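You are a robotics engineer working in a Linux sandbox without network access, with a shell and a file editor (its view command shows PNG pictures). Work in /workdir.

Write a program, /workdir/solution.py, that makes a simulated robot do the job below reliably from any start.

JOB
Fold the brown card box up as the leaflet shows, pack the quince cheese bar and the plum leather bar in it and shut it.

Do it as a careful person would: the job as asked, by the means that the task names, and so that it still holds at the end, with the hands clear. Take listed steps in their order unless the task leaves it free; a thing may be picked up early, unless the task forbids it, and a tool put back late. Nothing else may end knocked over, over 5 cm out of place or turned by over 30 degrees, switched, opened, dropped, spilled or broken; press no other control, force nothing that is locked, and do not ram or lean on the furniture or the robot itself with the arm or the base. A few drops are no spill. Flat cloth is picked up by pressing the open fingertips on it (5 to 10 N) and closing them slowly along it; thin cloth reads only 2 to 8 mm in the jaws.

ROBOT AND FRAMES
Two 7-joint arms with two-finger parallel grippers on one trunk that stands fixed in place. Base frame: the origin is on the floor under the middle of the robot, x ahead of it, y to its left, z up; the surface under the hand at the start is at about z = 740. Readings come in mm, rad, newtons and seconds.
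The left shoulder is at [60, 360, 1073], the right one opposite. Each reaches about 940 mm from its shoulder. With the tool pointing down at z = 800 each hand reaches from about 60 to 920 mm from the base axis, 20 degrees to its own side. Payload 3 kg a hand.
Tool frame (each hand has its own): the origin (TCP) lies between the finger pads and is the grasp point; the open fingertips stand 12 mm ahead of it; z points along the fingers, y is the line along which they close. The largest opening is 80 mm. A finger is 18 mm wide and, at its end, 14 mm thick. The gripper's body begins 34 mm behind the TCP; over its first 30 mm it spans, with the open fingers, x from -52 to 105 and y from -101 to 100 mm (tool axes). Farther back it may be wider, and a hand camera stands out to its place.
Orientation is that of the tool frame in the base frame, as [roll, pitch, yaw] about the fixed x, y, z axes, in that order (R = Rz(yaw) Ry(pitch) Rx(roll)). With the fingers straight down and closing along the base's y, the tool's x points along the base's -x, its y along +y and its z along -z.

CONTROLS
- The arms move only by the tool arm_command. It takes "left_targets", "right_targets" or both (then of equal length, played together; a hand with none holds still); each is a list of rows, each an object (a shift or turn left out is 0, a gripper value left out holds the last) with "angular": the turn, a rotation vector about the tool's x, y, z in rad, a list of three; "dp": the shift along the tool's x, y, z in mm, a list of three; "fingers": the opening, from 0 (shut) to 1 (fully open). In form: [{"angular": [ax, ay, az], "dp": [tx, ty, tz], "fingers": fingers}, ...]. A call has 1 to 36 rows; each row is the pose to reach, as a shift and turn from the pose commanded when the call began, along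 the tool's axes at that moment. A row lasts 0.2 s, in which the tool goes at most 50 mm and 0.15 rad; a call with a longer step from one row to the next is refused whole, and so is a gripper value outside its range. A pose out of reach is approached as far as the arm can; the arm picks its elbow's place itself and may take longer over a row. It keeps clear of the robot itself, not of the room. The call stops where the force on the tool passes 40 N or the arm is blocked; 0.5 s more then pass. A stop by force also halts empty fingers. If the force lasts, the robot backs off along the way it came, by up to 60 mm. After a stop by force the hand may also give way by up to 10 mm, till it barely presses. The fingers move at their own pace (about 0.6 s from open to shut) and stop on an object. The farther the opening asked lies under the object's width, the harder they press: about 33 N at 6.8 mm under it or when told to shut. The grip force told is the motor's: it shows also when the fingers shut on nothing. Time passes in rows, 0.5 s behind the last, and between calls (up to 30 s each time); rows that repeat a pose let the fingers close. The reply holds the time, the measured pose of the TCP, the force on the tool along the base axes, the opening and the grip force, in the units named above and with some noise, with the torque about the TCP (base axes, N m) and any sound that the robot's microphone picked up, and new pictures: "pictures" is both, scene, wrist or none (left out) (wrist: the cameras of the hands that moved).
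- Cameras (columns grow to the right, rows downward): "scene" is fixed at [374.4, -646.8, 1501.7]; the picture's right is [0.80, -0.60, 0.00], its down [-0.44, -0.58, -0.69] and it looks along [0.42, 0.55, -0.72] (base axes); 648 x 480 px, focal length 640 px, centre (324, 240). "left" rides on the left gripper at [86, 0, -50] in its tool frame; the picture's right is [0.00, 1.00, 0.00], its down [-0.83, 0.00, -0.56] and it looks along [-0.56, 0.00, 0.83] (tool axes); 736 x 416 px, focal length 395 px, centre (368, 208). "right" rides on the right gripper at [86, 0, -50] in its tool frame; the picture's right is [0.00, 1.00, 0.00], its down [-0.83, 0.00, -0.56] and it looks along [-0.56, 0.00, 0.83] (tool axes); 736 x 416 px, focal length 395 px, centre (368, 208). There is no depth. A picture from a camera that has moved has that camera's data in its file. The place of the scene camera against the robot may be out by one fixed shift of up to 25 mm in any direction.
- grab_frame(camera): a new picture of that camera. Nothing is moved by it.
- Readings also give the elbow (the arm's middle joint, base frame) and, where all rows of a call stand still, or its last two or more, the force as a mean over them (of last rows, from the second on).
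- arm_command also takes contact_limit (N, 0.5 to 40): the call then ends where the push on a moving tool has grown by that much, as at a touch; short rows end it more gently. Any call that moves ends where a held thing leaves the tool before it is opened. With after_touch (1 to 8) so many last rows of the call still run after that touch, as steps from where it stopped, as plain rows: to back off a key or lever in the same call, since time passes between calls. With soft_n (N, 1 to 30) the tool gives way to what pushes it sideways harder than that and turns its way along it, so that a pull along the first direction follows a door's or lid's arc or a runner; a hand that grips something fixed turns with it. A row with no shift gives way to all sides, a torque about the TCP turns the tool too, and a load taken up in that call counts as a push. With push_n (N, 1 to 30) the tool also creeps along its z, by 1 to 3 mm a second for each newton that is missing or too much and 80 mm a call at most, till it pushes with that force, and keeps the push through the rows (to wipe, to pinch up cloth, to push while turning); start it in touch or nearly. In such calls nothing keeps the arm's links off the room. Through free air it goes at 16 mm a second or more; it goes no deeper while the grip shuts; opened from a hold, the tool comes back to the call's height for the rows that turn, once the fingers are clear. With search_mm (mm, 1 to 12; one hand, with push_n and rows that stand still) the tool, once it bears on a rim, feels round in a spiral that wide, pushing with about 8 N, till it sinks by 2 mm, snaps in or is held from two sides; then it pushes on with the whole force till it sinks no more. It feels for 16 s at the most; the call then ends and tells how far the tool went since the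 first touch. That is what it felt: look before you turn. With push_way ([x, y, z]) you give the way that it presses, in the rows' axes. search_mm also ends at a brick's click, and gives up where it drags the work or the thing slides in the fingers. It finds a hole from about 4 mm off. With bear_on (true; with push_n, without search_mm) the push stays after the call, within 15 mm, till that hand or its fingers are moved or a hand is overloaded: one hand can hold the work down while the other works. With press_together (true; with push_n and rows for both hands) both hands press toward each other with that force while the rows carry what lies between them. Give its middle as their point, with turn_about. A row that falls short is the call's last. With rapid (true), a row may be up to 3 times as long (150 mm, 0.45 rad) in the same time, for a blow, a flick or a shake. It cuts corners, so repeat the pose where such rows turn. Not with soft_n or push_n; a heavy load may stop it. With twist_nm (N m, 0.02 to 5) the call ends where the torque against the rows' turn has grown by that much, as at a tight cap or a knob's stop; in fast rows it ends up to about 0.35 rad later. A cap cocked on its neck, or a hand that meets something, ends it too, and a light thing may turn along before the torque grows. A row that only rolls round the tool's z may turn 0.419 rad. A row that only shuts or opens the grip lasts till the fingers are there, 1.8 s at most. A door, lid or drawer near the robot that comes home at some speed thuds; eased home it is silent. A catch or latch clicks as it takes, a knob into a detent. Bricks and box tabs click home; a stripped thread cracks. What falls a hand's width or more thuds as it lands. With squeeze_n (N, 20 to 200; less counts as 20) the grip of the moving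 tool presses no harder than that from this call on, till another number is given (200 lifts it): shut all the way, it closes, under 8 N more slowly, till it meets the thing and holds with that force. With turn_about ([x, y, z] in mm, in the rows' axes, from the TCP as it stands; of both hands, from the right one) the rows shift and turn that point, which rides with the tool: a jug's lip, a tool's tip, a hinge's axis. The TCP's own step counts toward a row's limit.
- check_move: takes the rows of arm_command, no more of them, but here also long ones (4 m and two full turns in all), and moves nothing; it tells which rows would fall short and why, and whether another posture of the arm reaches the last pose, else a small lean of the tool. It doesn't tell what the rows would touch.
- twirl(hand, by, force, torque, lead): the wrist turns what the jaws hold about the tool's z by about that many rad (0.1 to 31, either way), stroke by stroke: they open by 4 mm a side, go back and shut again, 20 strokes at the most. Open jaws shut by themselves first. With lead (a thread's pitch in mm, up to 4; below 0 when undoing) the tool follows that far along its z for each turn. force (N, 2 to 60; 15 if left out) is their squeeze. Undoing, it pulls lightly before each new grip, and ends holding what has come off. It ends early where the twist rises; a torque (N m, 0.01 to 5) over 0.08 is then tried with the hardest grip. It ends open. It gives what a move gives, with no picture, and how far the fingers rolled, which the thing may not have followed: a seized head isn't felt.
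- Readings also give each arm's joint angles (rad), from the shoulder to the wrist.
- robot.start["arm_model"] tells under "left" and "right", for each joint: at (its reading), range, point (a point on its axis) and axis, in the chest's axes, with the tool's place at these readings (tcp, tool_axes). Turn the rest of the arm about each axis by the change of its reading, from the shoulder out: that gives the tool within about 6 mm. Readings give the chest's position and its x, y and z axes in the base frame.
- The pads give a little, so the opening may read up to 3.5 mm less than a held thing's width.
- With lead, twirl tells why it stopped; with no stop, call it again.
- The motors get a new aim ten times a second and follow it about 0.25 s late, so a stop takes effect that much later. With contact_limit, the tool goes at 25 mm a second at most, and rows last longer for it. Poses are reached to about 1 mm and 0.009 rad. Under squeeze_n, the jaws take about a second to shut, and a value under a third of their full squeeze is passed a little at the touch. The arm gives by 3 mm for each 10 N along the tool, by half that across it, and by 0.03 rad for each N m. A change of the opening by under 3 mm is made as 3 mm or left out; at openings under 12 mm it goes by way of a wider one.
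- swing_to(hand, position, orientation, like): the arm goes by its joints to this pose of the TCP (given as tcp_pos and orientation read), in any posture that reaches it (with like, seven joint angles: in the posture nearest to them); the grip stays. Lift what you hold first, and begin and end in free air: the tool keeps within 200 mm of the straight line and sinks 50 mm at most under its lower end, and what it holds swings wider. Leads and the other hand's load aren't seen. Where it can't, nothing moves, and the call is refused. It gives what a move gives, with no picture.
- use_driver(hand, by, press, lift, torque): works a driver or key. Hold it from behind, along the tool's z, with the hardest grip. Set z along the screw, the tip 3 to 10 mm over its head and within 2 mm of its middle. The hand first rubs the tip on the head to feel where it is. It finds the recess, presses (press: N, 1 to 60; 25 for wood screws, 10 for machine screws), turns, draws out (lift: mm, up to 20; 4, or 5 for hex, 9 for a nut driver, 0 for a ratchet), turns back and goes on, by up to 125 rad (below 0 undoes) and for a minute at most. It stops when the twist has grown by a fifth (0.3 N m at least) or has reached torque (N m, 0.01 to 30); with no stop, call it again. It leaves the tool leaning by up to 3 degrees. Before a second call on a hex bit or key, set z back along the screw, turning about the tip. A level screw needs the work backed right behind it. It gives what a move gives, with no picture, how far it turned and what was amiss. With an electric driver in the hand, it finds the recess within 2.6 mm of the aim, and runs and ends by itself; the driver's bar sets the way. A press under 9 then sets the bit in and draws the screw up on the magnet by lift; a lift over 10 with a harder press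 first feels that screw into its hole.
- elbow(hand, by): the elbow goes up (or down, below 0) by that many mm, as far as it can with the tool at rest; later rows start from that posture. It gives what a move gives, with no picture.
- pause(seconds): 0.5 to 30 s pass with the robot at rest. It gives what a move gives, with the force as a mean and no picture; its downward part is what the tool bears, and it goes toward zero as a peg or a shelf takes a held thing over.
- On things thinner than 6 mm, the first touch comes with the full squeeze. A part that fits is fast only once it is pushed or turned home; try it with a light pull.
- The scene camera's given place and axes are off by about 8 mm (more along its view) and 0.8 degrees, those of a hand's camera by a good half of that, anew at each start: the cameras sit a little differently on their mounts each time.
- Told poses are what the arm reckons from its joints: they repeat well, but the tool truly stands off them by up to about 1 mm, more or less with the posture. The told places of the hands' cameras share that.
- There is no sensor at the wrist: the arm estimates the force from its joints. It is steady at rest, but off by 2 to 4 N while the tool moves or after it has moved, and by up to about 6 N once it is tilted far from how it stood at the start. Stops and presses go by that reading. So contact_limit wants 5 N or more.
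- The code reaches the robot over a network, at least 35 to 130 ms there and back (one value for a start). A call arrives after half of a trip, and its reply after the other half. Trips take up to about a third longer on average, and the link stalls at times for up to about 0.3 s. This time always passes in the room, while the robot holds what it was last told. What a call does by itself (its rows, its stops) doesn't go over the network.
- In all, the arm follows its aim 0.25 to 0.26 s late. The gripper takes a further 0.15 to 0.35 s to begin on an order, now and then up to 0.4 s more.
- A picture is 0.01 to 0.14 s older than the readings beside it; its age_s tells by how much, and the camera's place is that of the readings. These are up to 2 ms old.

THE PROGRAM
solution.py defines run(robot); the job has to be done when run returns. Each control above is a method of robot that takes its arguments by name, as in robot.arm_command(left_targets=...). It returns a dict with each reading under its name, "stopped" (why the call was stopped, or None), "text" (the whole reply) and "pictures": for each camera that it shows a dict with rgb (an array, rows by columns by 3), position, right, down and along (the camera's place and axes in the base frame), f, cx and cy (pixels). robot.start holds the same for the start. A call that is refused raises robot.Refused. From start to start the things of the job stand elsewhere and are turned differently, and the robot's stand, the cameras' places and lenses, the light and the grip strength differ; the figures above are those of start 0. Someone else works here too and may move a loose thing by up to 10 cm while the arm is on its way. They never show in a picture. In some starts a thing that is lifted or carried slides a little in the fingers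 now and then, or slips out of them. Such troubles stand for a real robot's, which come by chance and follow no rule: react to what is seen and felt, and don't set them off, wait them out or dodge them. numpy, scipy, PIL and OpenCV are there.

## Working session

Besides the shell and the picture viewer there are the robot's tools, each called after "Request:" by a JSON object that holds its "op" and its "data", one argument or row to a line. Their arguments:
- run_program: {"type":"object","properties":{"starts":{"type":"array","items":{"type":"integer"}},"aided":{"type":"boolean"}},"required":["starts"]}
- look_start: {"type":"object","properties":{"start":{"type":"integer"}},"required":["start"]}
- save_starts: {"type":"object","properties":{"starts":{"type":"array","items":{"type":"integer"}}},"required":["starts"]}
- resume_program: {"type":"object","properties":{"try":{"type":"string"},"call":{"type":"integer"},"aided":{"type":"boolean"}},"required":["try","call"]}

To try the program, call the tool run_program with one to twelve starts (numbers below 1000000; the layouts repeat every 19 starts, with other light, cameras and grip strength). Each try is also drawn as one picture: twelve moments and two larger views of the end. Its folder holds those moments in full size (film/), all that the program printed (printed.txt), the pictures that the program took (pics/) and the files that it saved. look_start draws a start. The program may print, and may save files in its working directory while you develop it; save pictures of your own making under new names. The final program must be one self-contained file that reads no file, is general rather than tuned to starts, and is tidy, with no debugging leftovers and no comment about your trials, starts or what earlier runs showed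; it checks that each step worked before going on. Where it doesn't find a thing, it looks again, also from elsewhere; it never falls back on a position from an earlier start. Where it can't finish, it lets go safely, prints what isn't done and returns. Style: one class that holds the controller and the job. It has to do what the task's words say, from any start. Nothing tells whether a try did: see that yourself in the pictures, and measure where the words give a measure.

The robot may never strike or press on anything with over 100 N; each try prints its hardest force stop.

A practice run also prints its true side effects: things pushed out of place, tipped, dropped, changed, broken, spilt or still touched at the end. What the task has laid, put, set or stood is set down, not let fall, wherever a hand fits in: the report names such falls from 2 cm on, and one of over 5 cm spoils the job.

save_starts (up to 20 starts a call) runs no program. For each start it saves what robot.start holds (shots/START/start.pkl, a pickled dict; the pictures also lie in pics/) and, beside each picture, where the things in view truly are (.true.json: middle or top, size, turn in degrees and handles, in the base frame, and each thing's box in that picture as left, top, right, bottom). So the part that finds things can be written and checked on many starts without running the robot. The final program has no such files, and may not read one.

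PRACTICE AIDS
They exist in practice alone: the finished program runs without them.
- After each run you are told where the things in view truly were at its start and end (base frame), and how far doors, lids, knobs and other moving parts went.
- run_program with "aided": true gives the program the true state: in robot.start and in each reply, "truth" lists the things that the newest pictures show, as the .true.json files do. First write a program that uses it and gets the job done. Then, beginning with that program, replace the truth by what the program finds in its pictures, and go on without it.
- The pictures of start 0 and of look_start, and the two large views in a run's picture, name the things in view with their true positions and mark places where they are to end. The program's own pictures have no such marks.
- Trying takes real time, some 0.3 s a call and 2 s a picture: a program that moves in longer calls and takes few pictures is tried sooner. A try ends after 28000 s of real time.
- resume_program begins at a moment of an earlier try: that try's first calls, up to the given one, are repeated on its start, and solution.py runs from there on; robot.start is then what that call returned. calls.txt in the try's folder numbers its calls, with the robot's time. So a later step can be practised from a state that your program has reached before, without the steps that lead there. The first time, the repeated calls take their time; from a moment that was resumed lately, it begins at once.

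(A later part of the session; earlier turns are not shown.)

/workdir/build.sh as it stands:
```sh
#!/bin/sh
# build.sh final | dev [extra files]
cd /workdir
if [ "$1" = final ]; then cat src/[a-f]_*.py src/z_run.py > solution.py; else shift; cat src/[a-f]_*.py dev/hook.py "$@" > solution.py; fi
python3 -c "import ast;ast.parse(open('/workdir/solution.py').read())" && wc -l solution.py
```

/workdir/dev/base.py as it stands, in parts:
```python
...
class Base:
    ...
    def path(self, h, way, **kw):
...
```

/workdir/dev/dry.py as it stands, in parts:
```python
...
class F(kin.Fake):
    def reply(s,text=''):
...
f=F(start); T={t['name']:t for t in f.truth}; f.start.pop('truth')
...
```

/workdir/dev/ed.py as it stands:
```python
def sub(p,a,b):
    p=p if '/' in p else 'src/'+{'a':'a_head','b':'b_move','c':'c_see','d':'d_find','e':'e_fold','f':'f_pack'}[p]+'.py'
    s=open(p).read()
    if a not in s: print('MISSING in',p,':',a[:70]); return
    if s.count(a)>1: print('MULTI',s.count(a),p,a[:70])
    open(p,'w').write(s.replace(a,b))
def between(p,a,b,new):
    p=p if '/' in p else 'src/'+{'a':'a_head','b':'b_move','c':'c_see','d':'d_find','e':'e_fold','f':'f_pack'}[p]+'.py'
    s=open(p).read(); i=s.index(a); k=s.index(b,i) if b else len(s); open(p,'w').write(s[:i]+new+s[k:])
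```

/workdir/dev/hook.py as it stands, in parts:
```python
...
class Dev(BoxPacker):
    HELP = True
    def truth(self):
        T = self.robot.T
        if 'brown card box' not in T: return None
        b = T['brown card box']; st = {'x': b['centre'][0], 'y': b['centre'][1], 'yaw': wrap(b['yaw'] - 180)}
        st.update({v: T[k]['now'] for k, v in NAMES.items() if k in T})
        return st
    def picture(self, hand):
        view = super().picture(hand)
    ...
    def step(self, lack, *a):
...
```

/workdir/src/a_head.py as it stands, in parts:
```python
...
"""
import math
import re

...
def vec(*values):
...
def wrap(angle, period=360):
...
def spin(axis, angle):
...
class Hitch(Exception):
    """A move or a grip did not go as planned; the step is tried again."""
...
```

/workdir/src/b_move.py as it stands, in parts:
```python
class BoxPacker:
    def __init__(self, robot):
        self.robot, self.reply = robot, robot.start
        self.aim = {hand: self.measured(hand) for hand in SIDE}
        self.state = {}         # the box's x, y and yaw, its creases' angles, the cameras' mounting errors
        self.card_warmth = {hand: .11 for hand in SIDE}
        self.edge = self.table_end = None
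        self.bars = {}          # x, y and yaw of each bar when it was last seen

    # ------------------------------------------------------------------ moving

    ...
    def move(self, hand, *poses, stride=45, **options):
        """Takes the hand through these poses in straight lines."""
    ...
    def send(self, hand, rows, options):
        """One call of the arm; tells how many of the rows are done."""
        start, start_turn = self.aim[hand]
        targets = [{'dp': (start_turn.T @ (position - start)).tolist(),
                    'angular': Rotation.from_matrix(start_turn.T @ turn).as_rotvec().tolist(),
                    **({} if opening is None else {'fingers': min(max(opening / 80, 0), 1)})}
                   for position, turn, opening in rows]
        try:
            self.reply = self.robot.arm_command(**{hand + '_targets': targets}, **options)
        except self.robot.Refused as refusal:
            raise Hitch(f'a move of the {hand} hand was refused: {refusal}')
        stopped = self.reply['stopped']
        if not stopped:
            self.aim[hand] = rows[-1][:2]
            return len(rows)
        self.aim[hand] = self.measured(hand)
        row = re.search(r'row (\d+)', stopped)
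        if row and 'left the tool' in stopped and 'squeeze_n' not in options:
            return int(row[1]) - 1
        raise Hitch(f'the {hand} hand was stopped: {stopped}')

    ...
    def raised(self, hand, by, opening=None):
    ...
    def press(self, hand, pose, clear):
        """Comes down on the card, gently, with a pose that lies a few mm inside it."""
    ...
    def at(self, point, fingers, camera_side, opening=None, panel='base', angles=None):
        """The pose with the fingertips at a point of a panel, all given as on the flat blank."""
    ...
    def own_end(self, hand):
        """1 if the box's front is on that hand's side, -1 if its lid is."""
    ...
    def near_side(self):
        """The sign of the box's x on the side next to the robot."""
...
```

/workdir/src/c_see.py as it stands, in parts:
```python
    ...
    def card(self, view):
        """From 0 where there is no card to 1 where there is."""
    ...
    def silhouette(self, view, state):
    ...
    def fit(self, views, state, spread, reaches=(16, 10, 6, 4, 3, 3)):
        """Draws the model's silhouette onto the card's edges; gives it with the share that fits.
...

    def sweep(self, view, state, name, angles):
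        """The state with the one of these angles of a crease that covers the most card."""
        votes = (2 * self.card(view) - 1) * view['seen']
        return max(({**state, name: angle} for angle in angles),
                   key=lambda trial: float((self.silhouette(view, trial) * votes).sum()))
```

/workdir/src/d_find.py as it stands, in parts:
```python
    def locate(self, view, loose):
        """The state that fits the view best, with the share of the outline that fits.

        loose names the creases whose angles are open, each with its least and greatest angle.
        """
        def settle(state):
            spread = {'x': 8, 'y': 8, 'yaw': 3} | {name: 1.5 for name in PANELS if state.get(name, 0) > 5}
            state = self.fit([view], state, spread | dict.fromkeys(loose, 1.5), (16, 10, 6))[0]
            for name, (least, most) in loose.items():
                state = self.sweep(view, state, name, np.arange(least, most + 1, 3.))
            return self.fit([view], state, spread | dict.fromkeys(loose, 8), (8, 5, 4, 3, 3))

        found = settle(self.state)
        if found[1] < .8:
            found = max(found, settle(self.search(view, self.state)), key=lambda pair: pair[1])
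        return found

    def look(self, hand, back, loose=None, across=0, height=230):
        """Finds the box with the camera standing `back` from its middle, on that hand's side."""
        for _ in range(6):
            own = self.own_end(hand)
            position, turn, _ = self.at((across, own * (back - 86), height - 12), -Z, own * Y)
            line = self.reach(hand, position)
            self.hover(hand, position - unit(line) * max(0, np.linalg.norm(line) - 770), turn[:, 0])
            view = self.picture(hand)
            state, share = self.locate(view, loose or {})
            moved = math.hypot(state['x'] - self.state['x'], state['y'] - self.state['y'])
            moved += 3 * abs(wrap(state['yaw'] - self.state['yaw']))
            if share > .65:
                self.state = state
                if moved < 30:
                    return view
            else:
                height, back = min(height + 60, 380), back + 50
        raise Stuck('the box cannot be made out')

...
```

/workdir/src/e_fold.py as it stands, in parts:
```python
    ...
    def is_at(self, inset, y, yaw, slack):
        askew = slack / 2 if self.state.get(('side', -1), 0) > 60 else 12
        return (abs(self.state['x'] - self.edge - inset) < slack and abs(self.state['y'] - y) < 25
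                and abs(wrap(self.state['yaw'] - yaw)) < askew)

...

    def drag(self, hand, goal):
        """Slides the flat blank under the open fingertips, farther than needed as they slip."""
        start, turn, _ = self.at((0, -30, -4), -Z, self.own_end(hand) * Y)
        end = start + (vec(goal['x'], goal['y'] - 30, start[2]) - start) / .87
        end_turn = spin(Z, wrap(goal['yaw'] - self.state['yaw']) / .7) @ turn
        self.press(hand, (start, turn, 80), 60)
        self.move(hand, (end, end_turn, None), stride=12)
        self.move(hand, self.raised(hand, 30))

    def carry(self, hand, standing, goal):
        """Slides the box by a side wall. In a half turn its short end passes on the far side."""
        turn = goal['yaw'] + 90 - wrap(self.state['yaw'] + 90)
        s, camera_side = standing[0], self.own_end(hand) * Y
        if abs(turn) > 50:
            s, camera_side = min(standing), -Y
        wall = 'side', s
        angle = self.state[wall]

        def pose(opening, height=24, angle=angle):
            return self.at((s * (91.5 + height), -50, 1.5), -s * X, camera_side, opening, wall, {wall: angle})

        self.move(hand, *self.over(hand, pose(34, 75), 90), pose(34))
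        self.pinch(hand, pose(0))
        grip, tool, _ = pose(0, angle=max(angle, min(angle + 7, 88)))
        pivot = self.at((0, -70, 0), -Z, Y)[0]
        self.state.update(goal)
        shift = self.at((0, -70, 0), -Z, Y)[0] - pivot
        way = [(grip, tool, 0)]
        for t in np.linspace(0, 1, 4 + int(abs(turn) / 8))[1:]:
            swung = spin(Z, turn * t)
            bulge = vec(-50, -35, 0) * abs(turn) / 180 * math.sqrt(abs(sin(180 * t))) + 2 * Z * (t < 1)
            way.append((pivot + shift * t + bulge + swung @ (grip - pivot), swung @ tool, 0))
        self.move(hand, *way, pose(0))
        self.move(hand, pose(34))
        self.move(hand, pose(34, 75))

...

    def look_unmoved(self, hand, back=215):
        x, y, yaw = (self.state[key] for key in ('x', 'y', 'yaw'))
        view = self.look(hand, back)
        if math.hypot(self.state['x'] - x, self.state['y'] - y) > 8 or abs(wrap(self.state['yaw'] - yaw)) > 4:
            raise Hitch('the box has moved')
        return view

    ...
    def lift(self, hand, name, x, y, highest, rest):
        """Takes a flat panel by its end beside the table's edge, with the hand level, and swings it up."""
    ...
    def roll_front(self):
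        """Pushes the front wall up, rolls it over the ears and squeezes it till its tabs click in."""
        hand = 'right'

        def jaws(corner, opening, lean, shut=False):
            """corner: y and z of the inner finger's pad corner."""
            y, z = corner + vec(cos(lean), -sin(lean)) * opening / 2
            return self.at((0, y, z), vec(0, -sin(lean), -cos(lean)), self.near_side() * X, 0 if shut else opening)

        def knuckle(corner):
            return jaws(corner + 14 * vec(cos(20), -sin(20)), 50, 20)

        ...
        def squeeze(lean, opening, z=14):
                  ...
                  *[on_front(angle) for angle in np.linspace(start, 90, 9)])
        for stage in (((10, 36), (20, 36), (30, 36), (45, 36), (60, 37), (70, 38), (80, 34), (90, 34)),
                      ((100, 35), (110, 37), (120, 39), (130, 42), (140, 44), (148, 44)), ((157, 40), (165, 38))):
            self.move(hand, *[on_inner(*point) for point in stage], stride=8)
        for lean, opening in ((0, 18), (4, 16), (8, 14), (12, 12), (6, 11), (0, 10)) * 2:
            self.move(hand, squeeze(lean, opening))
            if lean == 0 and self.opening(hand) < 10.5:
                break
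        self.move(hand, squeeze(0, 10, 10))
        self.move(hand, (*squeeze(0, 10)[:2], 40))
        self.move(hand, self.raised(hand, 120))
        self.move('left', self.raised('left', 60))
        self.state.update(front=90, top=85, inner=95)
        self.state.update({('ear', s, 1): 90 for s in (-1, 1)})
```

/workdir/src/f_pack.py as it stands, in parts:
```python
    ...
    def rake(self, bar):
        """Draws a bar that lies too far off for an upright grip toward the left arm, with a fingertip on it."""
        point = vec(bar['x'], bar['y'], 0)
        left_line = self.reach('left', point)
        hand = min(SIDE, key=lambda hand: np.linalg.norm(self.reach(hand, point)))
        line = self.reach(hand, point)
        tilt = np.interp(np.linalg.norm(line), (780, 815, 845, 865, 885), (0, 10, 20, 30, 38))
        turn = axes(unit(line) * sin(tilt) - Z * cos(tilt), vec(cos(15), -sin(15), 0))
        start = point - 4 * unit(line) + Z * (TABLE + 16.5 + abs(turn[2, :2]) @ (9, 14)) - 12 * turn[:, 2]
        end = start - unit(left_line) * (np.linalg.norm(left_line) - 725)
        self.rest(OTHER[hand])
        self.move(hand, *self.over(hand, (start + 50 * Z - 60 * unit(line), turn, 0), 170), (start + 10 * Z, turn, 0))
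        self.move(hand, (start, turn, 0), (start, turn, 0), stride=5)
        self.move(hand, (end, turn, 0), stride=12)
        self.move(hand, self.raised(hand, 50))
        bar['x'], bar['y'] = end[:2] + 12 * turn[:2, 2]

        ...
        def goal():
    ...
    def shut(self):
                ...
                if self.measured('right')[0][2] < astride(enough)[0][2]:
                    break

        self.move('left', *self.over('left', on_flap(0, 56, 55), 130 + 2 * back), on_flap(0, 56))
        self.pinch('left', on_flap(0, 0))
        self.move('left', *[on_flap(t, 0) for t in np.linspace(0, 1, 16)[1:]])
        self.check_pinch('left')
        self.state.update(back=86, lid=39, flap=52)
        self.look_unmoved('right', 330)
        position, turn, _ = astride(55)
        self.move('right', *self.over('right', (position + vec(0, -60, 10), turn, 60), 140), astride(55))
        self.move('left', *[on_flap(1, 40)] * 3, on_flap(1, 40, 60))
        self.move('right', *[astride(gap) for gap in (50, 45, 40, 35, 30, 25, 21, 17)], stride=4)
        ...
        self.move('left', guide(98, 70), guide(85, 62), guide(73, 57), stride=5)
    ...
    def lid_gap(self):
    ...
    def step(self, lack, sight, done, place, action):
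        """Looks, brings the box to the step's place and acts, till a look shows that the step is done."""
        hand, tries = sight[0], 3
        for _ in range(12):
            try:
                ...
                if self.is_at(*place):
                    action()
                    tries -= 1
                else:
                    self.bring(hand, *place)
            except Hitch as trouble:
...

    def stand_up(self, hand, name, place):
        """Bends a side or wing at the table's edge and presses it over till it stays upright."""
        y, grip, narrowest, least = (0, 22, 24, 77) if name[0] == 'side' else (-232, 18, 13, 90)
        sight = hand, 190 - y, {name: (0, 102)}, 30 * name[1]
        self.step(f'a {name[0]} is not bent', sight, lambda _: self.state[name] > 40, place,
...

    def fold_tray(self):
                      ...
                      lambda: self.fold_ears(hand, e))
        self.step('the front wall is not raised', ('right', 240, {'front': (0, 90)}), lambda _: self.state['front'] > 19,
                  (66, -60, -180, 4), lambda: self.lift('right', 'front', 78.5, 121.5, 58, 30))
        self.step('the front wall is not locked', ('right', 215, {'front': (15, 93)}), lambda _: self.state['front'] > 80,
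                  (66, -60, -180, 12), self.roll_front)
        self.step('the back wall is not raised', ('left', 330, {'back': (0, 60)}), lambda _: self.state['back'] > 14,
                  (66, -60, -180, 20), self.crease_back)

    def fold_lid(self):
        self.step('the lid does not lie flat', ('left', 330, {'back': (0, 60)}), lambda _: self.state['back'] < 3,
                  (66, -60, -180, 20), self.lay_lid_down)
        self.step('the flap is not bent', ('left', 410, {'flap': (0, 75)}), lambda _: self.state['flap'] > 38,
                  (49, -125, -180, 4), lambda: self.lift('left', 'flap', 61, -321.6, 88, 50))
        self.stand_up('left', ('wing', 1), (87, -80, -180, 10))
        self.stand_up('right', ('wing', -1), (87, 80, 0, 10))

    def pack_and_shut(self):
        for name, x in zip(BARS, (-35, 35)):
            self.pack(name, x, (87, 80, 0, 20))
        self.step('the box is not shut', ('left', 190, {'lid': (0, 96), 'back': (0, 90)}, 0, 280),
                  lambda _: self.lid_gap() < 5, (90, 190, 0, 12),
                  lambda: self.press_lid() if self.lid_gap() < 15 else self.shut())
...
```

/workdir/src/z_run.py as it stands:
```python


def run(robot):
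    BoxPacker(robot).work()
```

View /workdir/pics/a.png

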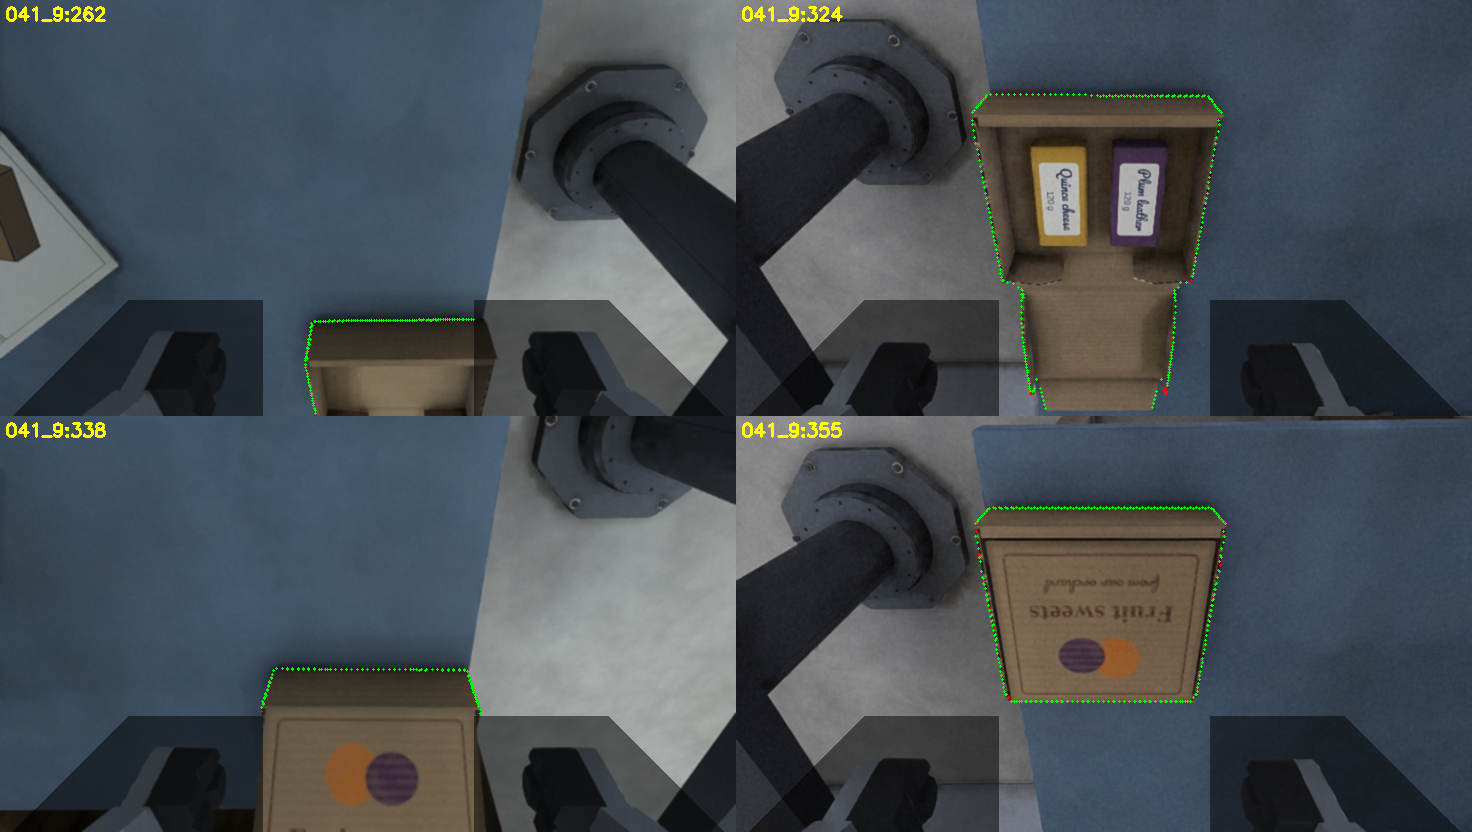

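```bash
cd /workdir && cp -r src src_041 && python3 - <<'E'
exec(open('dev/ed.py').read())
# clicks
sub('b',"""        self.bars = {}          # x, y and yaw of each bar when it was last seen
""","""        self.bars = {}          # x, y and yaw of each bar when it was last seen
        self.clicks = 0
""")
sub('b',"""        stopped = self.reply['stopped']
""","""        self.clicks += self.reply['text'].count('click')
        stopped = self.reply['stopped']
""")
# drag
between('e','    def drag(','    def carry(','''    def drag(self, hand, goal):
        """Slides the flat blank under the open fingertips. They slip, and it turns only while it travels."""
        start, turn, _ = self.at((0, -30, -4), -Z, self.own_end(hand) * Y)
        end = start + (vec(goal['x'], goal['y'] - 30, start[2]) - start) / .87
        angle, direct = wrap(goal['yaw'] - self.state['yaw']), np.linalg.norm(end - start)
        detour = np.clip(4 * abs(angle) - direct / 2, 0, 90)
        gone = np.cumsum([direct, detour, detour])
        self.press(hand, (start, turn, 80), 60)
        self.move(hand, *[(point, spin(Z, 2.2 * angle * share) @ turn, None)
                          for point, share in zip((end, end - detour * Y, end), gone / gone[-1])], stride=10)
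        self.move(hand, self.raised(hand, 30))

''')
sub('e',"> 60 else 12","> 60 else 14")
sub('e',"""    def look_unmoved(self, hand, back=215):
        x, y, yaw = (self.state[key] for key in ('x', 'y', 'yaw'))
        view = self.look(hand, back)
        if math.hypot(self.state['x'] - x, self.state['y'] - y) > 8 or abs(wrap(self.state['yaw'] - yaw)) > 4:""","""    def look_unmoved(self, hand, back=215, slack=8):
        x, y, yaw = (self.state[key] for key in ('x', 'y', 'yaw'))
        view = self.look(hand, back)
        if math.hypot(self.state['x'] - x, self.state['y'] - y) > slack or abs(wrap(self.state['yaw'] - yaw)) > slack / 2:""")
sub('e','''"""Pushes the front wall up, rolls it over the ears and squeezes it till its tabs click in."""
        hand = 'right'
''','''"""Pushes the front wall up, rolls it over the ears and squeezes it flat."""
        hand, self.clicks = 'right', 0
''')
between('e',"        self.move(hand, squeeze(0, 10, 10))",None,'''        self.move(hand, (*squeeze(0, 10)[:2], 40))
        self.move(hand, self.raised(hand, 60))
        self.state.update(front=90, top=82, inner=97)
        self.state.update({('ear', s, 1): 90 for s in (-1, 1)})
        self.lock_front(hand)
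        self.move('left', self.raised('left', 60))

    def lock_front(self, hand):
        """Presses on the rolled wall, harder and harder, till both tabs have clicked into their slots."""
        def pose(x, z):
            return self.at((x, 83, z), -Z, self.near_side() * X, 0)

        for x in (0, -50, 50):
            self.move(hand, *[pose(x, 75)] * 3, pose(x, 58))
            for z in (47, 44.5, 42):
                self.move(hand, pose(x, z), pose(x, z), stride=3)
                if self.clicks > 1:
                    return self.move(hand, pose(x, 150))
            self.move(hand, pose(x, 75))
        raise Hitch('its tabs have not clicked')
''')
# joint sweep and side view
between('c','    def sweep(',None,'''    def sweep(self, view, state, loose):
        """The state with those of these creases' angles that cover the most card."""
        votes = (2 * self.card(view) - 1) * view['seen']
        return max((state | dict(zip(loose, angles)) for angles in itertools.product(*loose.values())),
                   key=lambda trial: float((self.silhouette(view, trial) * votes).sum()))
''')
sub('a',"import math\n","import itertools\nimport math\n")
sub('d',"each with its least and greatest angle.","each with the angles to try.")
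sub('d',"""            for name, (least, most) in loose.items():
                state = self.sweep(view, state, name, np.arange(least, most + 1, 3.))
            return self.fit([view], state, spread""","""            return self.fit([view], self.sweep(view, state, loose), spread""")
between('d','    def look(','            line = self.reach','''    def look(self, hand, back, loose=None, across=0, height=230, aside=False):
        """Finds the box with the camera standing `back` from its middle: on that hand's side, or on the robot's."""
        for _ in range(6):
            side, other = (self.near_side() * X, Y) if aside else (self.own_end(hand) * Y, X)
            position, turn, _ = self.at(side * (back - 86) + other * across + Z * (height - 12), -Z, side)
''')
sub('f',"self.look_unmoved('right', 330)","self.look_unmoved('right', 235, slack=20)")
sub('f',"{name: (0, 102)}","{name: range(0, 103, 3)}")
sub('f',"{'front': (0, 90)}), lambda _: self.state['front'] > 19,\n                  (66","{'front': range(0, 91, 3)}),\n                  lambda _: self.state['front'] > 19, (66")
sub('f',"{'front': (15, 93)}), lambda _: self.state['front'] > 80,\n                  (66","{'front': range(15, 94, 3)}),\n                  lambda _: self.state['front'] > 80, (66")
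sub('f',"""        self.step('the back wall is not raised', ('left', 330, {'back': (0, 60)}), lambda _: self.state['back'] > 14,
                  (66, -60, -180, 20), self.crease_back)

    def fold_lid(self):
        self.step('the lid does not lie flat', ('left', 330, {'back': (0, 60)}), lambda _: self.state['back'] < 3,
                  (66, -60, -180, 20), self.lay_lid_down)
        self.step('the flap is not bent', ('left', 410, {'flap': (0, 75)}), lambda _: self.state['flap'] > 38,
                  (49, -125, -180, 4), lambda: self.lift('left', 'flap', 61, -321.6, 88, 50))
        self.stand_up('left', ('wing', 1), (87, -80, -180, 10))
""","""
    def fold_lid(self):
        sight, place = ('left', 330, {'back': range(0, 61, 3)}), (66, -60, -180, 20)
        self.step('the back wall is not raised', sight, lambda _: self.state['back'] > 14, place, self.crease_back)
        self.step('the lid does not lie flat', sight, lambda _: self.state['back'] < 3, place, self.lay_lid_down)
        self.step('the flap is not bent', ('left', 410, {'flap': range(0, 76, 3)}), lambda _: self.state['flap'] > 38,
                  (49, -125, -180, 4), lambda: self.lift('left', 'flap', 61, -321.6, 88, 50))
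        self.stand_up('left', ('wing', 1), (87, -125, -180, 10))
""")
sub('f',"""        self.step('the box is not shut', ('left', 190, {'lid': (0, 96), 'back': (0, 90)}, 0, 280),
                  lambda _: self.lid_gap() < 5, (90, 190, 0, 12),""","""        loose = {'back': range(0, 91, 6), 'lid': range(0, 97, 6), 'flap': (47, 87)}
        self.step('the box is not shut', ('left', 200, loose, -60, 340, True),
                  lambda _: self.lid_gap() < 3, (90, 190, 0, 12),""")
sub('f',"""        hand, tries = sight[0], 3
        for _ in range(12):""","""        hand, tries = sight[0], 4
        for _ in range(14):""")
sub('f',"""                    action()
                    tries -= 1
""","""                    tries -= 1
                    action()
""")
sub('dev/hook.py','HELP = True','HELP = False')
E
./build.sh dev; cat dev/dry.py | head -80; grep -n "heard" runs/041_start9/calls.txt | head -3; grep -o "click[a-z]*" -r runs/04*/printed.txt | sort | uniq -c
```

```text
1116 solution.py
"""dry run: kinematic fake + synthetic pictures drawn from the controller's own belief"""
import sys, os, json, numpy as np, cv2, time
sys.path.insert(0,'/workdir/dev'); import kin
os.makedirs('/tmp/dry',exist_ok=True); os.chdir('/tmp/dry')
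G={}; exec(compile(open('/workdir/solution.py').read(),'solution.py','exec'),G); globals().update({k:v for k,v in G.items() if not k.startswith('__')})
start=int(sys.argv[1]); E=float(sys.argv[2]); END=430
class F(kin.Fake):
    def reply(s,text=''):
        r=super().reply(text); r.pop('truth',None)
        for h in kin.ARM:
            if s.o[h]<1: r[h+"_opening"]=47.8 if s.sq==20 else 9.4 if "crease_back" in [f.name for f in __import__("traceback").extract_stack()] else 2.6
        return r
    sq=200
    def arm_command(s,**kw):
        s.sq=kw.get('squeeze_n',s.sq)
        for h in kin.ARM:
            last=np.zeros(3); lr=kin.Rot.identity()
            for w in kw.get(h+'_targets',[]):
                d=np.array(w['dp']); r=kin.Rot.from_rotvec(w['angular'])
                assert np.linalg.norm(d-last)<=50 and (lr.inv()*r).magnitude()<=.15,(w,last)
                last,lr=d,r
        import io,contextlib,traceback
        b=io.StringIO()
        with contextlib.redirect_stdout(b): r=super().arm_command(**kw)
        if b.getvalue(): print(b.getvalue().rstrip(),'<',' '.join(f.name for f in traceback.extract_stack()[-8:-4]))
        return r
    def grab_frame(s,camera):
        p,R=s.pose[camera]; j=s.job
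        shot=dict(position=p+R@vec(86,0,-50),right=R@Y,down=R@vec(-.8275,0,-.5615),along=R@vec(-.5615,0,.8275),f=395.,cx=368.,cy=208.,hand=camera)
        img=np.zeros((416,736,3),np.uint8); img[:]=(120,120,120)
        def poly(P,c):
            px,d=j.project(shot,np.array(P,float),{'n':0},depth=True)
            if d.min()>25: cv2.fillPoly(img,[np.round(px*16).astype(np.int32)],c,cv2.LINE_AA,shift=4)
        for x in np.arange(E,E+600,50):
            for y in np.arange(END,-800,-50): poly([(x,y,740),(x+51,y,740),(x+51,y-51,740),(x,y-51,740)],(90,120,150))
        st=j.state if j.edge else s.box
        fs=j.faces(st); fs.sort(key=lambda f:-np.linalg.norm(f.mean(0)-shot['position']))
        for f in fs:
            n=unit(np.cross(f[1]-f[0],f[-1]-f[0])); k=.75+.25*abs(n@unit(vec(.3,.4,.8)))
            poly(f,tuple(int(k*v) for v in (175,150,120)))
        for name,c in zip(BARS,((230,170,40),(120,50,130))):
            b=s.bars[name]=dict(j.bars.get(name,s.bars[name])) if getattr(j,'touched',0) else s.bars[name]
            P=vec(*[(x,y,z) for x in (-54.5,54.5) for y in (-23.5,23.5) for z in (1,20)])@spin(Z,b['yaw']).T+vec(b['x'],b['y'],740)
            px,d=j.project(shot,P,{'n':0},depth=True)
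            if d.min()>25 and j.lid_gap()>20: cv2.fillConvexPoly(img,cv2.convexHull(np.round(px*16).astype(np.int32)),c,cv2.LINE_AA,shift=4)
        s.n+=1; cv2.imwrite('%03d.png'%s.n,img[...,::-1])
        del shot['hand']; return {'pictures':{camera:dict(shot,rgb=img)}}
f=F(start); T={t['name']:t for t in f.truth}; f.start.pop('truth')
b=T['brown card box']; f.box={'x':b['centre'][0],'y':b['centre'][1],'yaw':wrap(b['yaw']-180)}
f.bars={n:{'x':T[n]['centre'][0],'y':T[n]['centre'][1],'yaw':T[n]['yaw']} for n in BARS}
class D(Dev):
    def carry_bar(self,name,*a): super().carry_bar(name,*a); f.bars[name]=dict(self.bars[name])
    def rake(self,bar):
        super().rake(bar)
        for n in BARS:
            if self.bars.get(n) is bar: f.bars[n]=dict(bar)
    def ear_angle(self,view,ear): super().ear_angle(view,ear); return self.state.get(ear,0)
f.job=D(Spy(f)); t=time.process_time(); f.job.work(); print('robot s',f.t,'calls',f.n,'cpu',time.process_time()-t)
      2 runs/041_start9/printed.txt:click
```

```bash
cd /workdir && python3 - <<'E'
exec(open('dev/ed.py').read())
sub('dev/dry.py',"        return r\n    sq=200","        if 'lock_front' in [f.name for f in __import__('traceback').extract_stack()]: r['text']+='\\nclick'\n        return r\n    sq=200")
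E
timeout 500 python3 dev/dry.py 9 522 2>&1 | grep -v -E "SHORT|LIMIT" | tail -30
```

```text
survey t27 edge 521 end 431 err 0.0 0.0 0.0
ok c57 t113 a side bent | s-=52
ok c64 t130 a side stand | s-=81
ok c79 t161 a side bent | s+=52
ok c86 t177 a side stand | s+=81
ok c114 t231 ears are not folded in | e++=83 e-+=83
   [fake call 121]  GAP 30 link7-fore2 row 18 < step step <lambda> fold_ears
   [fake call 122]  GAP 24 hand-fore2 row 10 < step step <lambda> fold_ears
   [fake call 123]  GAP 24 hand-fore2 row 0 < step step <lambda> fold_ears
ok c136 t277 ears are not folded in | e+-=83 e--=83
ok c154 t309 front wall raised | front=30
   [fake call 159]  GAP 33 cam-hand row 5 < fold_tray step step roll_front
ok c177 t346 front wall locked | s-=90 s+=90 e++=90 e-+=90 front=91 top=82 inner=97
ok c188 t368 back wall raised | back=30
ok c202 t399 lid lie flat | back=0
ok c219 t429 flap bent | flap=51
ok c234 t453 a wing bent | w+=51
   [fake call 227]  left LOW 7 hand < step step <lambda> press_over
ok c241 t470 a wing stand | w+=92
ok c257 t503 a wing bent | w-=52
   [fake call 249]  right LOW 7 hand < step step <lambda> press_over
ok c264 t520 a wing stand | w-=93
ok c266 t521 box ready for packing | 
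ok c282 t541 box ready for packing | flap=54
  look 311 r t586 sh0.72 (89 190 0.1) 
Given up: the box is not shut. Not done: packing and shutting
robot s 654.4000000000003 calls 331 cpu 15.284551466
```

```bash
cd /workdir && grep "look" /tmp/dry/trace.txt | tail -14 | cut -c1-150; ls /tmp/dry/*.png | tail -5; python3 - <<'E'
import cv2,glob,numpy as np
import os
fs=sorted(glob.glob('/tmp/dry/*.png'),key=os.path.getmtime)[-9:-5]
print(fs)
ims=[cv2.imread(f) for f in fs]
cv2.imwrite('/workdir/pics/a.png',np.vstack([np.hstack(ims[:2]),np.hstack(ims[2:])]))
E
```

```text
  look 274 r t532 sh1.00 (81 79 0.4) 
  look 278 r t535 sh0.98 (80 79 0.4) 
  look 282 r t541 sh1.00 (80 78 0.4) 
  look 283 r t541 sh1.00 (79 78 0.4) 
  look 288 r t549 sh0.99 (79 78 0.3) 
  look 290 r t551 sh1.00 (78 77 0.3) 
  look 294 r t555 sh0.99 (78 77 0.3) 
  look 299 l t562 sh1.00 (77 77 0.2) back=1 lid=-1 flap=55
  look 306 l t574 sh1.00 (89 190 0.0) back=2 lid=-1 flap=56
  look 311 r t586 sh0.72 (89 190 0.1) 
  look 327 l t620 sh1.00 (88 189 0.0) back=88 lid=87 flap=87
  look 332 l t630 sh0.99 (87 189 -0.1) back=87 lid=87 flap=87
  look 337 l t641 sh1.00 (87 189 -0.2) back=87 lid=86 flap=87
  look 342 l t651 sh1.00 (86 189 -0.2) back=87 lid=86 flap=87
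/tmp/dry/299.png
/tmp/dry/315.png
/tmp/dry/320.png
/tmp/dry/325.png
/tmp/dry/330.png
['/tmp/dry/282.png', '/tmp/dry/284.png', '/tmp/dry/287.png', '/tmp/dry/294.png']
```

View /workdir/pics/a.png

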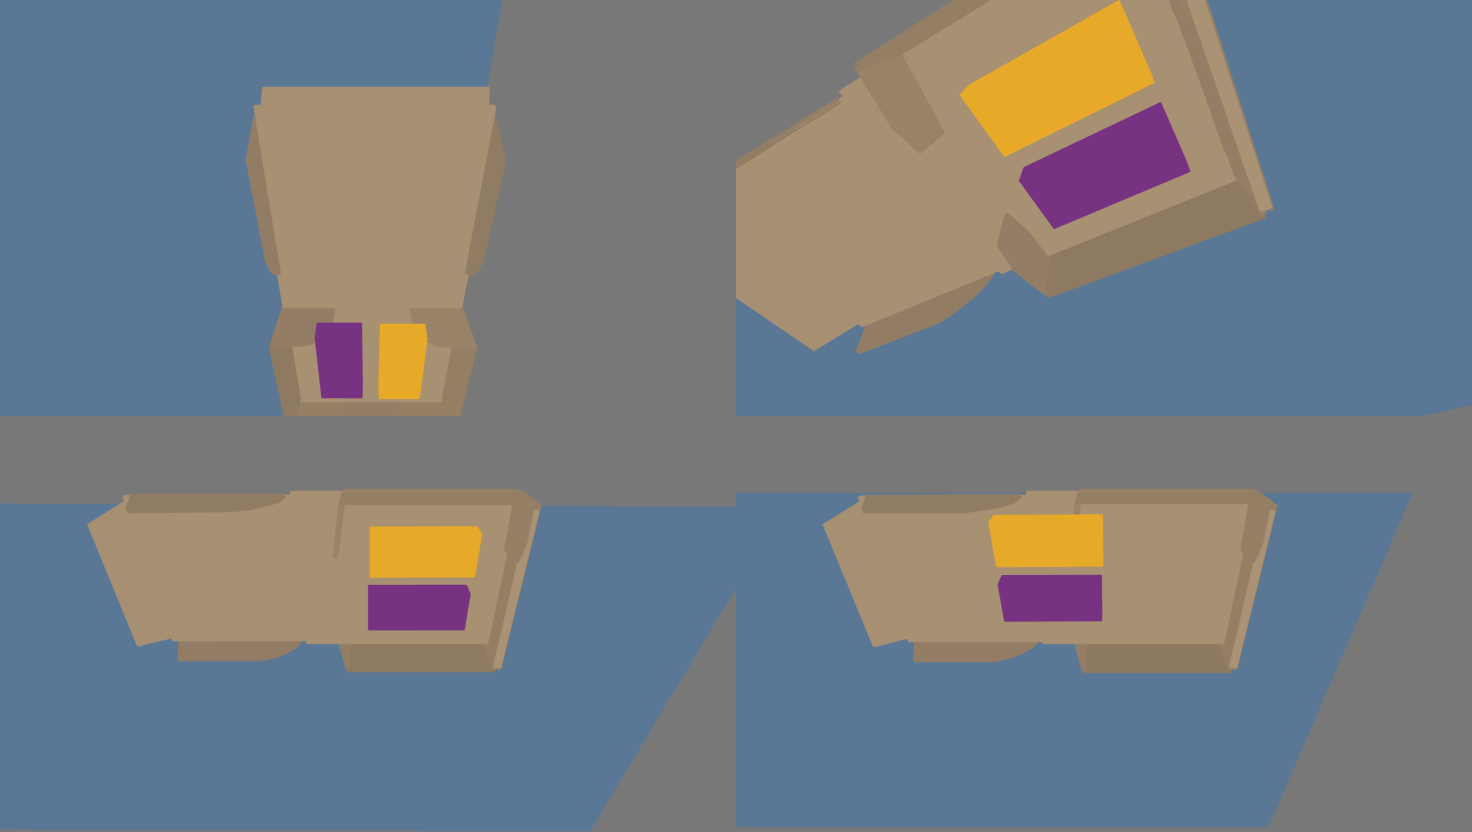

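```bash
cd /workdir && python3 - <<'E'
exec(open('dev/ed.py').read())
sub('f',"self.lid_gap() < 3,","self.lid_gap() < 7,")
E
./build.sh dev
```

```text
1116 solution.py
```

Request:
{"op": "run_program", "data": {
  "starts": [0,3,6,7,13,14,15,17],
  "aided": true
}}

```text
start 0: the program ran to its end; ended at 142 s after 80 calls; force stops 0; side effects: none; picture: runs/042_start0/film.png
truly, at the start (base frame, mm): brown card box middle [685.0, -94.0, 741.0], turned -155.0 degrees; quince cheese bar middle [622.0, 224.0, 750.0], turned 64.0 degrees; brown card box inside top [686.0, -95.0, 743.0], turned -155.0 degrees; plum leather bar middle [845.0, 185.0, 750.0], turned 88.0 degrees; brown card box right back ear middle [628.0, -243.0, 741.0], turned to 0.0 degrees (shut 90.0, open 0.0); brown card box inner wall middle [615.0, 55.0, 741.0], turned to 0.0 degrees (shut 90.0, open 0.0); brown card box right lid wing middle [683.0, -337.0, 741.0], turned to 0.0 degrees (shut 90.0, open 0.0); brown card box back wall middle [733.0, -194.0, 741.0], turned to -0.0 degrees (shut 90.0, open 0.0); brown card box left front ear middle [742.0, 57.0, 741.0], turned to -0.0 degrees (shut 90.0, open 0.0); brown card box wall top middle [626.0, 31.0, 741.0], turned to -0.0 degrees (shut 90.0, open 0.0); brown card box right side middle [581.0, -143.0, 741.0], turned to 0.0 degrees (shut 90.0, open 0.0); brown card box lid middle [778.0, -289.0, 741.0], turned to 0.0 degrees (shut 90.0, open 0.0); brown card box front wall middle [638.0, 6.0, 741.0], turned to -0.0 degrees (shut 90.0, open 0.0); brown card box lid flap middle [821.0, -381.0, 741.0], turned to 0.0 degrees (shut 90.0, open 0.0); brown card box left back ear middle [837.0, -144.0, 741.0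], turned to 0.0 degrees (shut 90.0, open 0.0); brown card box left lid wing middle [874.0, -247.0, 741.0], turned to 0.0 degrees (shut 90.0, open 0.0)
truly, at the end (base frame, mm): brown card box middle [637.0, -146.0, 742.0], turned -171.0 degrees; quince cheese bar middle [702.0, 325.0, 750.0], turned 90.0 degrees; brown card box inside top [637.0, -148.0, 743.0], turned -171.0 degrees; plum leather bar middle [786.0, 327.0, 750.0], turned 90.0 degrees; brown card box right side middle [528.0, -163.0, 758.0], turned to 41.9 degrees (shut 90.0, open 0.0); brown card box right back ear middle [545.0, -272.0, 758.0], turned to 0.1 degrees (shut 90.0, open 0.0); brown card box right front ear middle [511.0, -52.0, 758.0], turned to 0.0 degrees (shut 90.0, open 0.0); brown card box back wall middle [654.0, -255.0, 742.0], turned to -0.0 degrees (shut 90.0, open 0.0); brown card box right lid wing middle [566.0, -379.0, 742.0], turned to 0.0 degrees (shut 90.0, open 0.0); brown card box front wall middle [620.0, -36.0, 742.0], turned to 0.4 degrees (shut 90.0, open 0.0); brown card box wall top middle [615.0, -9.0, 742.0], turned to 0.0 degrees (shut 90.0, open 0.0); brown card box lid middle [670.0, -360.0, 741.0], turned to 0.0 degrees (shut 90.0, open 0.0); brown card box inner wall middle [611.0, 17.0, 742.0], turned to 0.0 degrees (shut 90.0, open 0.0); brown card box left side middle [751.0, -128.0, 742.0], turned to 1.1 degrees (shut 90.0, open 0.0); brown card box left back ear middle [768.0, -237.0, 742.0], turned to 0.0 degrees (shut 90.0, open 0.0); brown card box left front ear middle [733.0, -17.0, 742.0], turned to 0.4 degrees (shut 90.0, open 0.0)
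truly, parts that move: brown card box right back ear turns from 90 (shut) to 0 (open) degrees: 0 at the start, 0 to 0.1 on the way, 0.1 at the end; brown card box inner wall turns from 90 (shut) to 0 (open) degrees: 0 at the start, 0 to 0 on the way, 0 at the end; brown card box right lid wing turns from 90 (shut) to 0 (open) degrees: 0 at the start, 0 to 0 on the way, 0 at the end; brown card box back wall turns from 90 (shut) to 0 (open) degrees: -0 at the start, -0 to 0.1 on the way, -0 at the end; brown card box left front ear turns from 90 (shut) to 0 (open) degrees: -0 at the start, -0 to 0.4 on the way, 0.4 at the end; brown card box wall top turns from 90 (shut) to 0 (open) degrees: -0 at the start, -0 to -0 on the way, 0 at the end; brown card box right side turns from 90 (shut) to 0 (open) degrees: 0 at the start, 0 to 84.5 on the way, 41.9 at the end; brown card box lid turns from 90 (shut) to 0 (open) degrees: 0 at the start, 0 to 0 on the way, 0 at the end
w 4: joint 5, 6 at its end (1 is at the shoulder); short by 21.0 mm and 0.017 rad)
While letting go, the right hand fell short
  !! 70 right hand out of reach, approached as far as the arm can: row 2 (row 2: joint 5, 6 at its end (1 is at the shoulder); short by 35.0 mm and 0.052 rad)
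While a side is not bent: the right hand fell short
  !! 71 right hand out of reach, approached as far as the arm can: row 4 (row 4: joint 5, 6 at its end (1 is at the shoulder); short by 21.0 mm and 0.017 rad)
While letting go, the right hand fell short
  !! 72 right hand out of reach, approached as far as the arm can: row 2 (row 2: joint 5, 6 at its end (1 is at the shoulder); short by 34.0 mm and 0.07 rad)
While a side is not bent: the right hand fell short
  !! 73 right hand out of reach, approached as far as the arm can: row 4 (row 4: joint 5, 6 at its end (1 is at the shoulder); short by 21.0 mm and 0.017 rad)
While letting go, the right hand fell short
  !! 74 right hand out of reach, approached as far as the arm can: row 2 (row 2: joint 5, 6 at its end (1 is at the shoulder); short by 33.0 mm and 0.07 rad)
While a side is not bent: the right hand fell short
  !! 75 right hand out of reach, approached as far as the arm can: row 4 (row 4: joint 5, 6 at its end (1 is at the shoulder); short by 22.0 mm and 0.017 rad)
While letting go, the right hand fell short
  !! 76 right hand out of reach, approached as far as the arm can: row 2 (row 2: joint 5, 6 at its end (1 is at the shoulder); short by 32.0 mm and 0.07 rad)
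While a side is not bent: the right hand fell short
  !! 77 right hand out of reach, approached as far as the arm can: row 4 (row 4: joint 5, 6 at its end (1 is at the shoulder); short by 22.0 mm and 0.017 rad)
While letting go, the right hand fell short
  !! 78 right hand out of reach, approached as far as the arm can: row 2 (row 2: joint 5, 6 at its end (1 is at the shoulder); short by 32.0 mm and 0.07 rad)
While a side is not bent: the right hand fell short
  !! 79 right hand out of reach, approached as far as the arm can: row 4 (row 4: joint 5, 6 at its end (1 is at the shoulder); short by 11.0 mm and 0.035 rad)
While letting go, the right hand fell short
Given up: a side is not bent. Not done: folding the tray, folding the lid, packing and shutting
  !! 80 right hand out of reach, approached as far as the arm can: row 2 (row 2: joint 5, 6 at its end (1 is at the shoulder); short by 33.0 mm and 0.052 rad)
While clearing the hands, the right hand fell short

start 3: the program ran to its end; ended at 394 s after 190 calls; force stops 0; side effects: none; picture: runs/042_start3/film.png
truly, at the start (base frame, mm): brown card box middle [684.0, -155.0, 741.0], turned 155.0 degrees; quince cheese bar middle [582.0, 165.0, 750.0], turned 53.0 degrees; brown card box inside top [684.0, -156.0, 743.0], turned 155.0 degrees; plum leather bar middle [766.0, 89.0, 750.0], turned 106.0 degrees; brown card box right front ear middle [628.0, -4.0, 741.0], turned to -0.0 degrees (shut 90.0, open 0.0); brown card box right lid wing middle [495.0, -309.0, 741.0], turned to 0.0 degrees (shut 90.0, open 0.0); brown card box right back ear middle [533.0, -205.0, 741.0], turned to 0.0 degrees (shut 90.0, open 0.0); brown card box inner wall middle [755.0, -6.0, 741.0],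 turned to 0.0 degrees (shut 90.0, open 0.0); brown card box wall top middle [743.0, -30.0, 741.0], turned to -0.0 degrees (shut 90.0, open 0.0); brown card box lid middle [592.0, -351.0, 741.0], turned to -0.0 degrees (shut 90.0, open 0.0); brown card box front wall middle [732.0, -55.0, 741.0], turned to -0.0 degrees (shut 90.0, open 0.0); brown card box back wall middle [637.0, -255.0, 741.0], turned to -0.0 degrees (shut 90.0, open 0.0); brown card box right side middle [580.0, -106.0, 741.0], turned to 0.0 degrees (shut 90.0, open 0.0); brown card box lid flap middle [549.0, -442.0, 741.0], turned to 0.0 degrees (shut 90.0, open 0.0); brown card box left lid wing middle [687.0, -398.0, 741.0], turned to 0.0 degrees (shut 90.0, open 0.0); brown card box left back ear middle [742.0, -304.0, 741.0], turned to 0.0 degrees (shut 90.0, open 0.0)
truly, at the end (base frame, mm): brown card box middle [586.0, -59.0, 742.0], turned 0.0 degrees; quince cheese bar middle [699.0, 324.0, 750.0], turned 90.0 degrees; brown card box inside top [586.0, -57.0, 743.0], turned 0.0 degrees; plum leather bar middle [784.0, 327.0, 750.0], turned 90.0 degrees; brown card box lid flap middle [588.0, 258.0, 742.0], turned to 0.0 degrees (shut 90.0, open 0.0); brown card box inner wall middle [584.0, -224.0, 741.0], turned to 0.1 degrees (shut 90.0, open 0.0); brown card box wall top middle [585.0, -197.0, 742.0], turned to -0.1 degrees (shut 90.0, open 0.0); brown card box left front ear middle [518.0, -144.0, 770.0], turned to 84.1 degrees (shut 90.0, open 0.0); brown card box front wall middle [585.0, -170.0, 742.0], turned to 0.0 degrees (shut 90.0, open 0.0); brown card box left lid wing middle [482.0, 161.0, 742.0], turned to 0.1 degrees (shut 90.0, open 0.0); brown card box lid middle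 [587.0, 157.0, 741.0], turned to 0.0 degrees (shut 90.0, open 0.0); brown card box right front ear middle [652.0, -146.0, 770.0], turned to 83.5 degrees (shut 90.0, open 0.0); brown card box right lid wing middle [693.0, 160.0, 742.0], turned to 0.2 degrees (shut 90.0, open 0.0); brown card box left side middle [490.0, -58.0, 765.0], turned to 79.5 degrees (shut 90.0, open 0.0)
truly, parts that move: brown card box right front ear turns from 90 (shut) to 0 (open) degrees: -0 at the start, -2.8 to 146.7 on the way, 83.5 at the end; brown card box right lid wing turns from 90 (shut) to 0 (open) degrees: 0 at the start, 0 to 0.2 on the way, 0.2 at the end; brown card box right back ear turns from 90 (shut) to 0 (open) degrees: 0 at the start, -2.8 to 146.5 on the way, 83.4 at the end; brown card box inner wall turns from 90 (shut) to 0 (open) degrees: 0 at the start, 0 to 1.8 on the way, 0.1 at the end; brown card box wall top turns from 90 (shut) to 0 (open) degrees: -0 at the start, -0.1 to 0.7 on the way, -0.1 at the end; brown card box lid turns from 90 (shut) to 0 (open) degrees: -0 at the start, -0 to 1.5 on the way, 0 at the end; brown card box front wall turns from 90 (shut) to 0 (open) degrees: -0 at the start, -3.3 to 0.5 on the way, 0 at the end; brown card box back wall turns from 90 (shut) to 0 (open) degrees: -0 at the start, -1.9 to 0.8 on the way, -0.1 at the end
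survey t26 edge 521 end 499 err -0.2 0.6 -0.8
ok c57 t103 a side bent | s-=50
ok c90 t176 a side stand | s-=80
  !! 95 right hand out of reach, approached as far as the arm can: row 25 (row 25: joint 1, 7 at its end (1 is at the shoulder); short by 8.0 mm and 0.157 rad)
While a side is not bent: the right hand fell short
ok c113 t221 a side bent | s+=50
ok c120 t238 a side stand | s+=79
ok c148 t296 ears are not folded in | e-+=84 e++=84
ok c170 t346 ears are not folded in | e--=83 e+-=84
  !! 174 right hand out of reach, approached as far as the arm can: row 18 (row 18: joint 1, 5 at its end (1 is at the shoulder); short by 15.0 mm and 0.052 rad)
While the front wall is not raised: the right hand fell short
  !! 178 right hand out of reach, approached as far as the arm can: row 18 (row 18: joint 1, 5 at its end (1 is at the shoulder); short by 15.0 mm and 0.052 rad)
While the front wall is not raised: the right hand fell short
  !! 182 right hand out of reach, approached as far as the arm can: row 18 (row 18: joint 1, 5 at its end (1 is at the shoulder); short by 13.0 mm and 0.052 rad)
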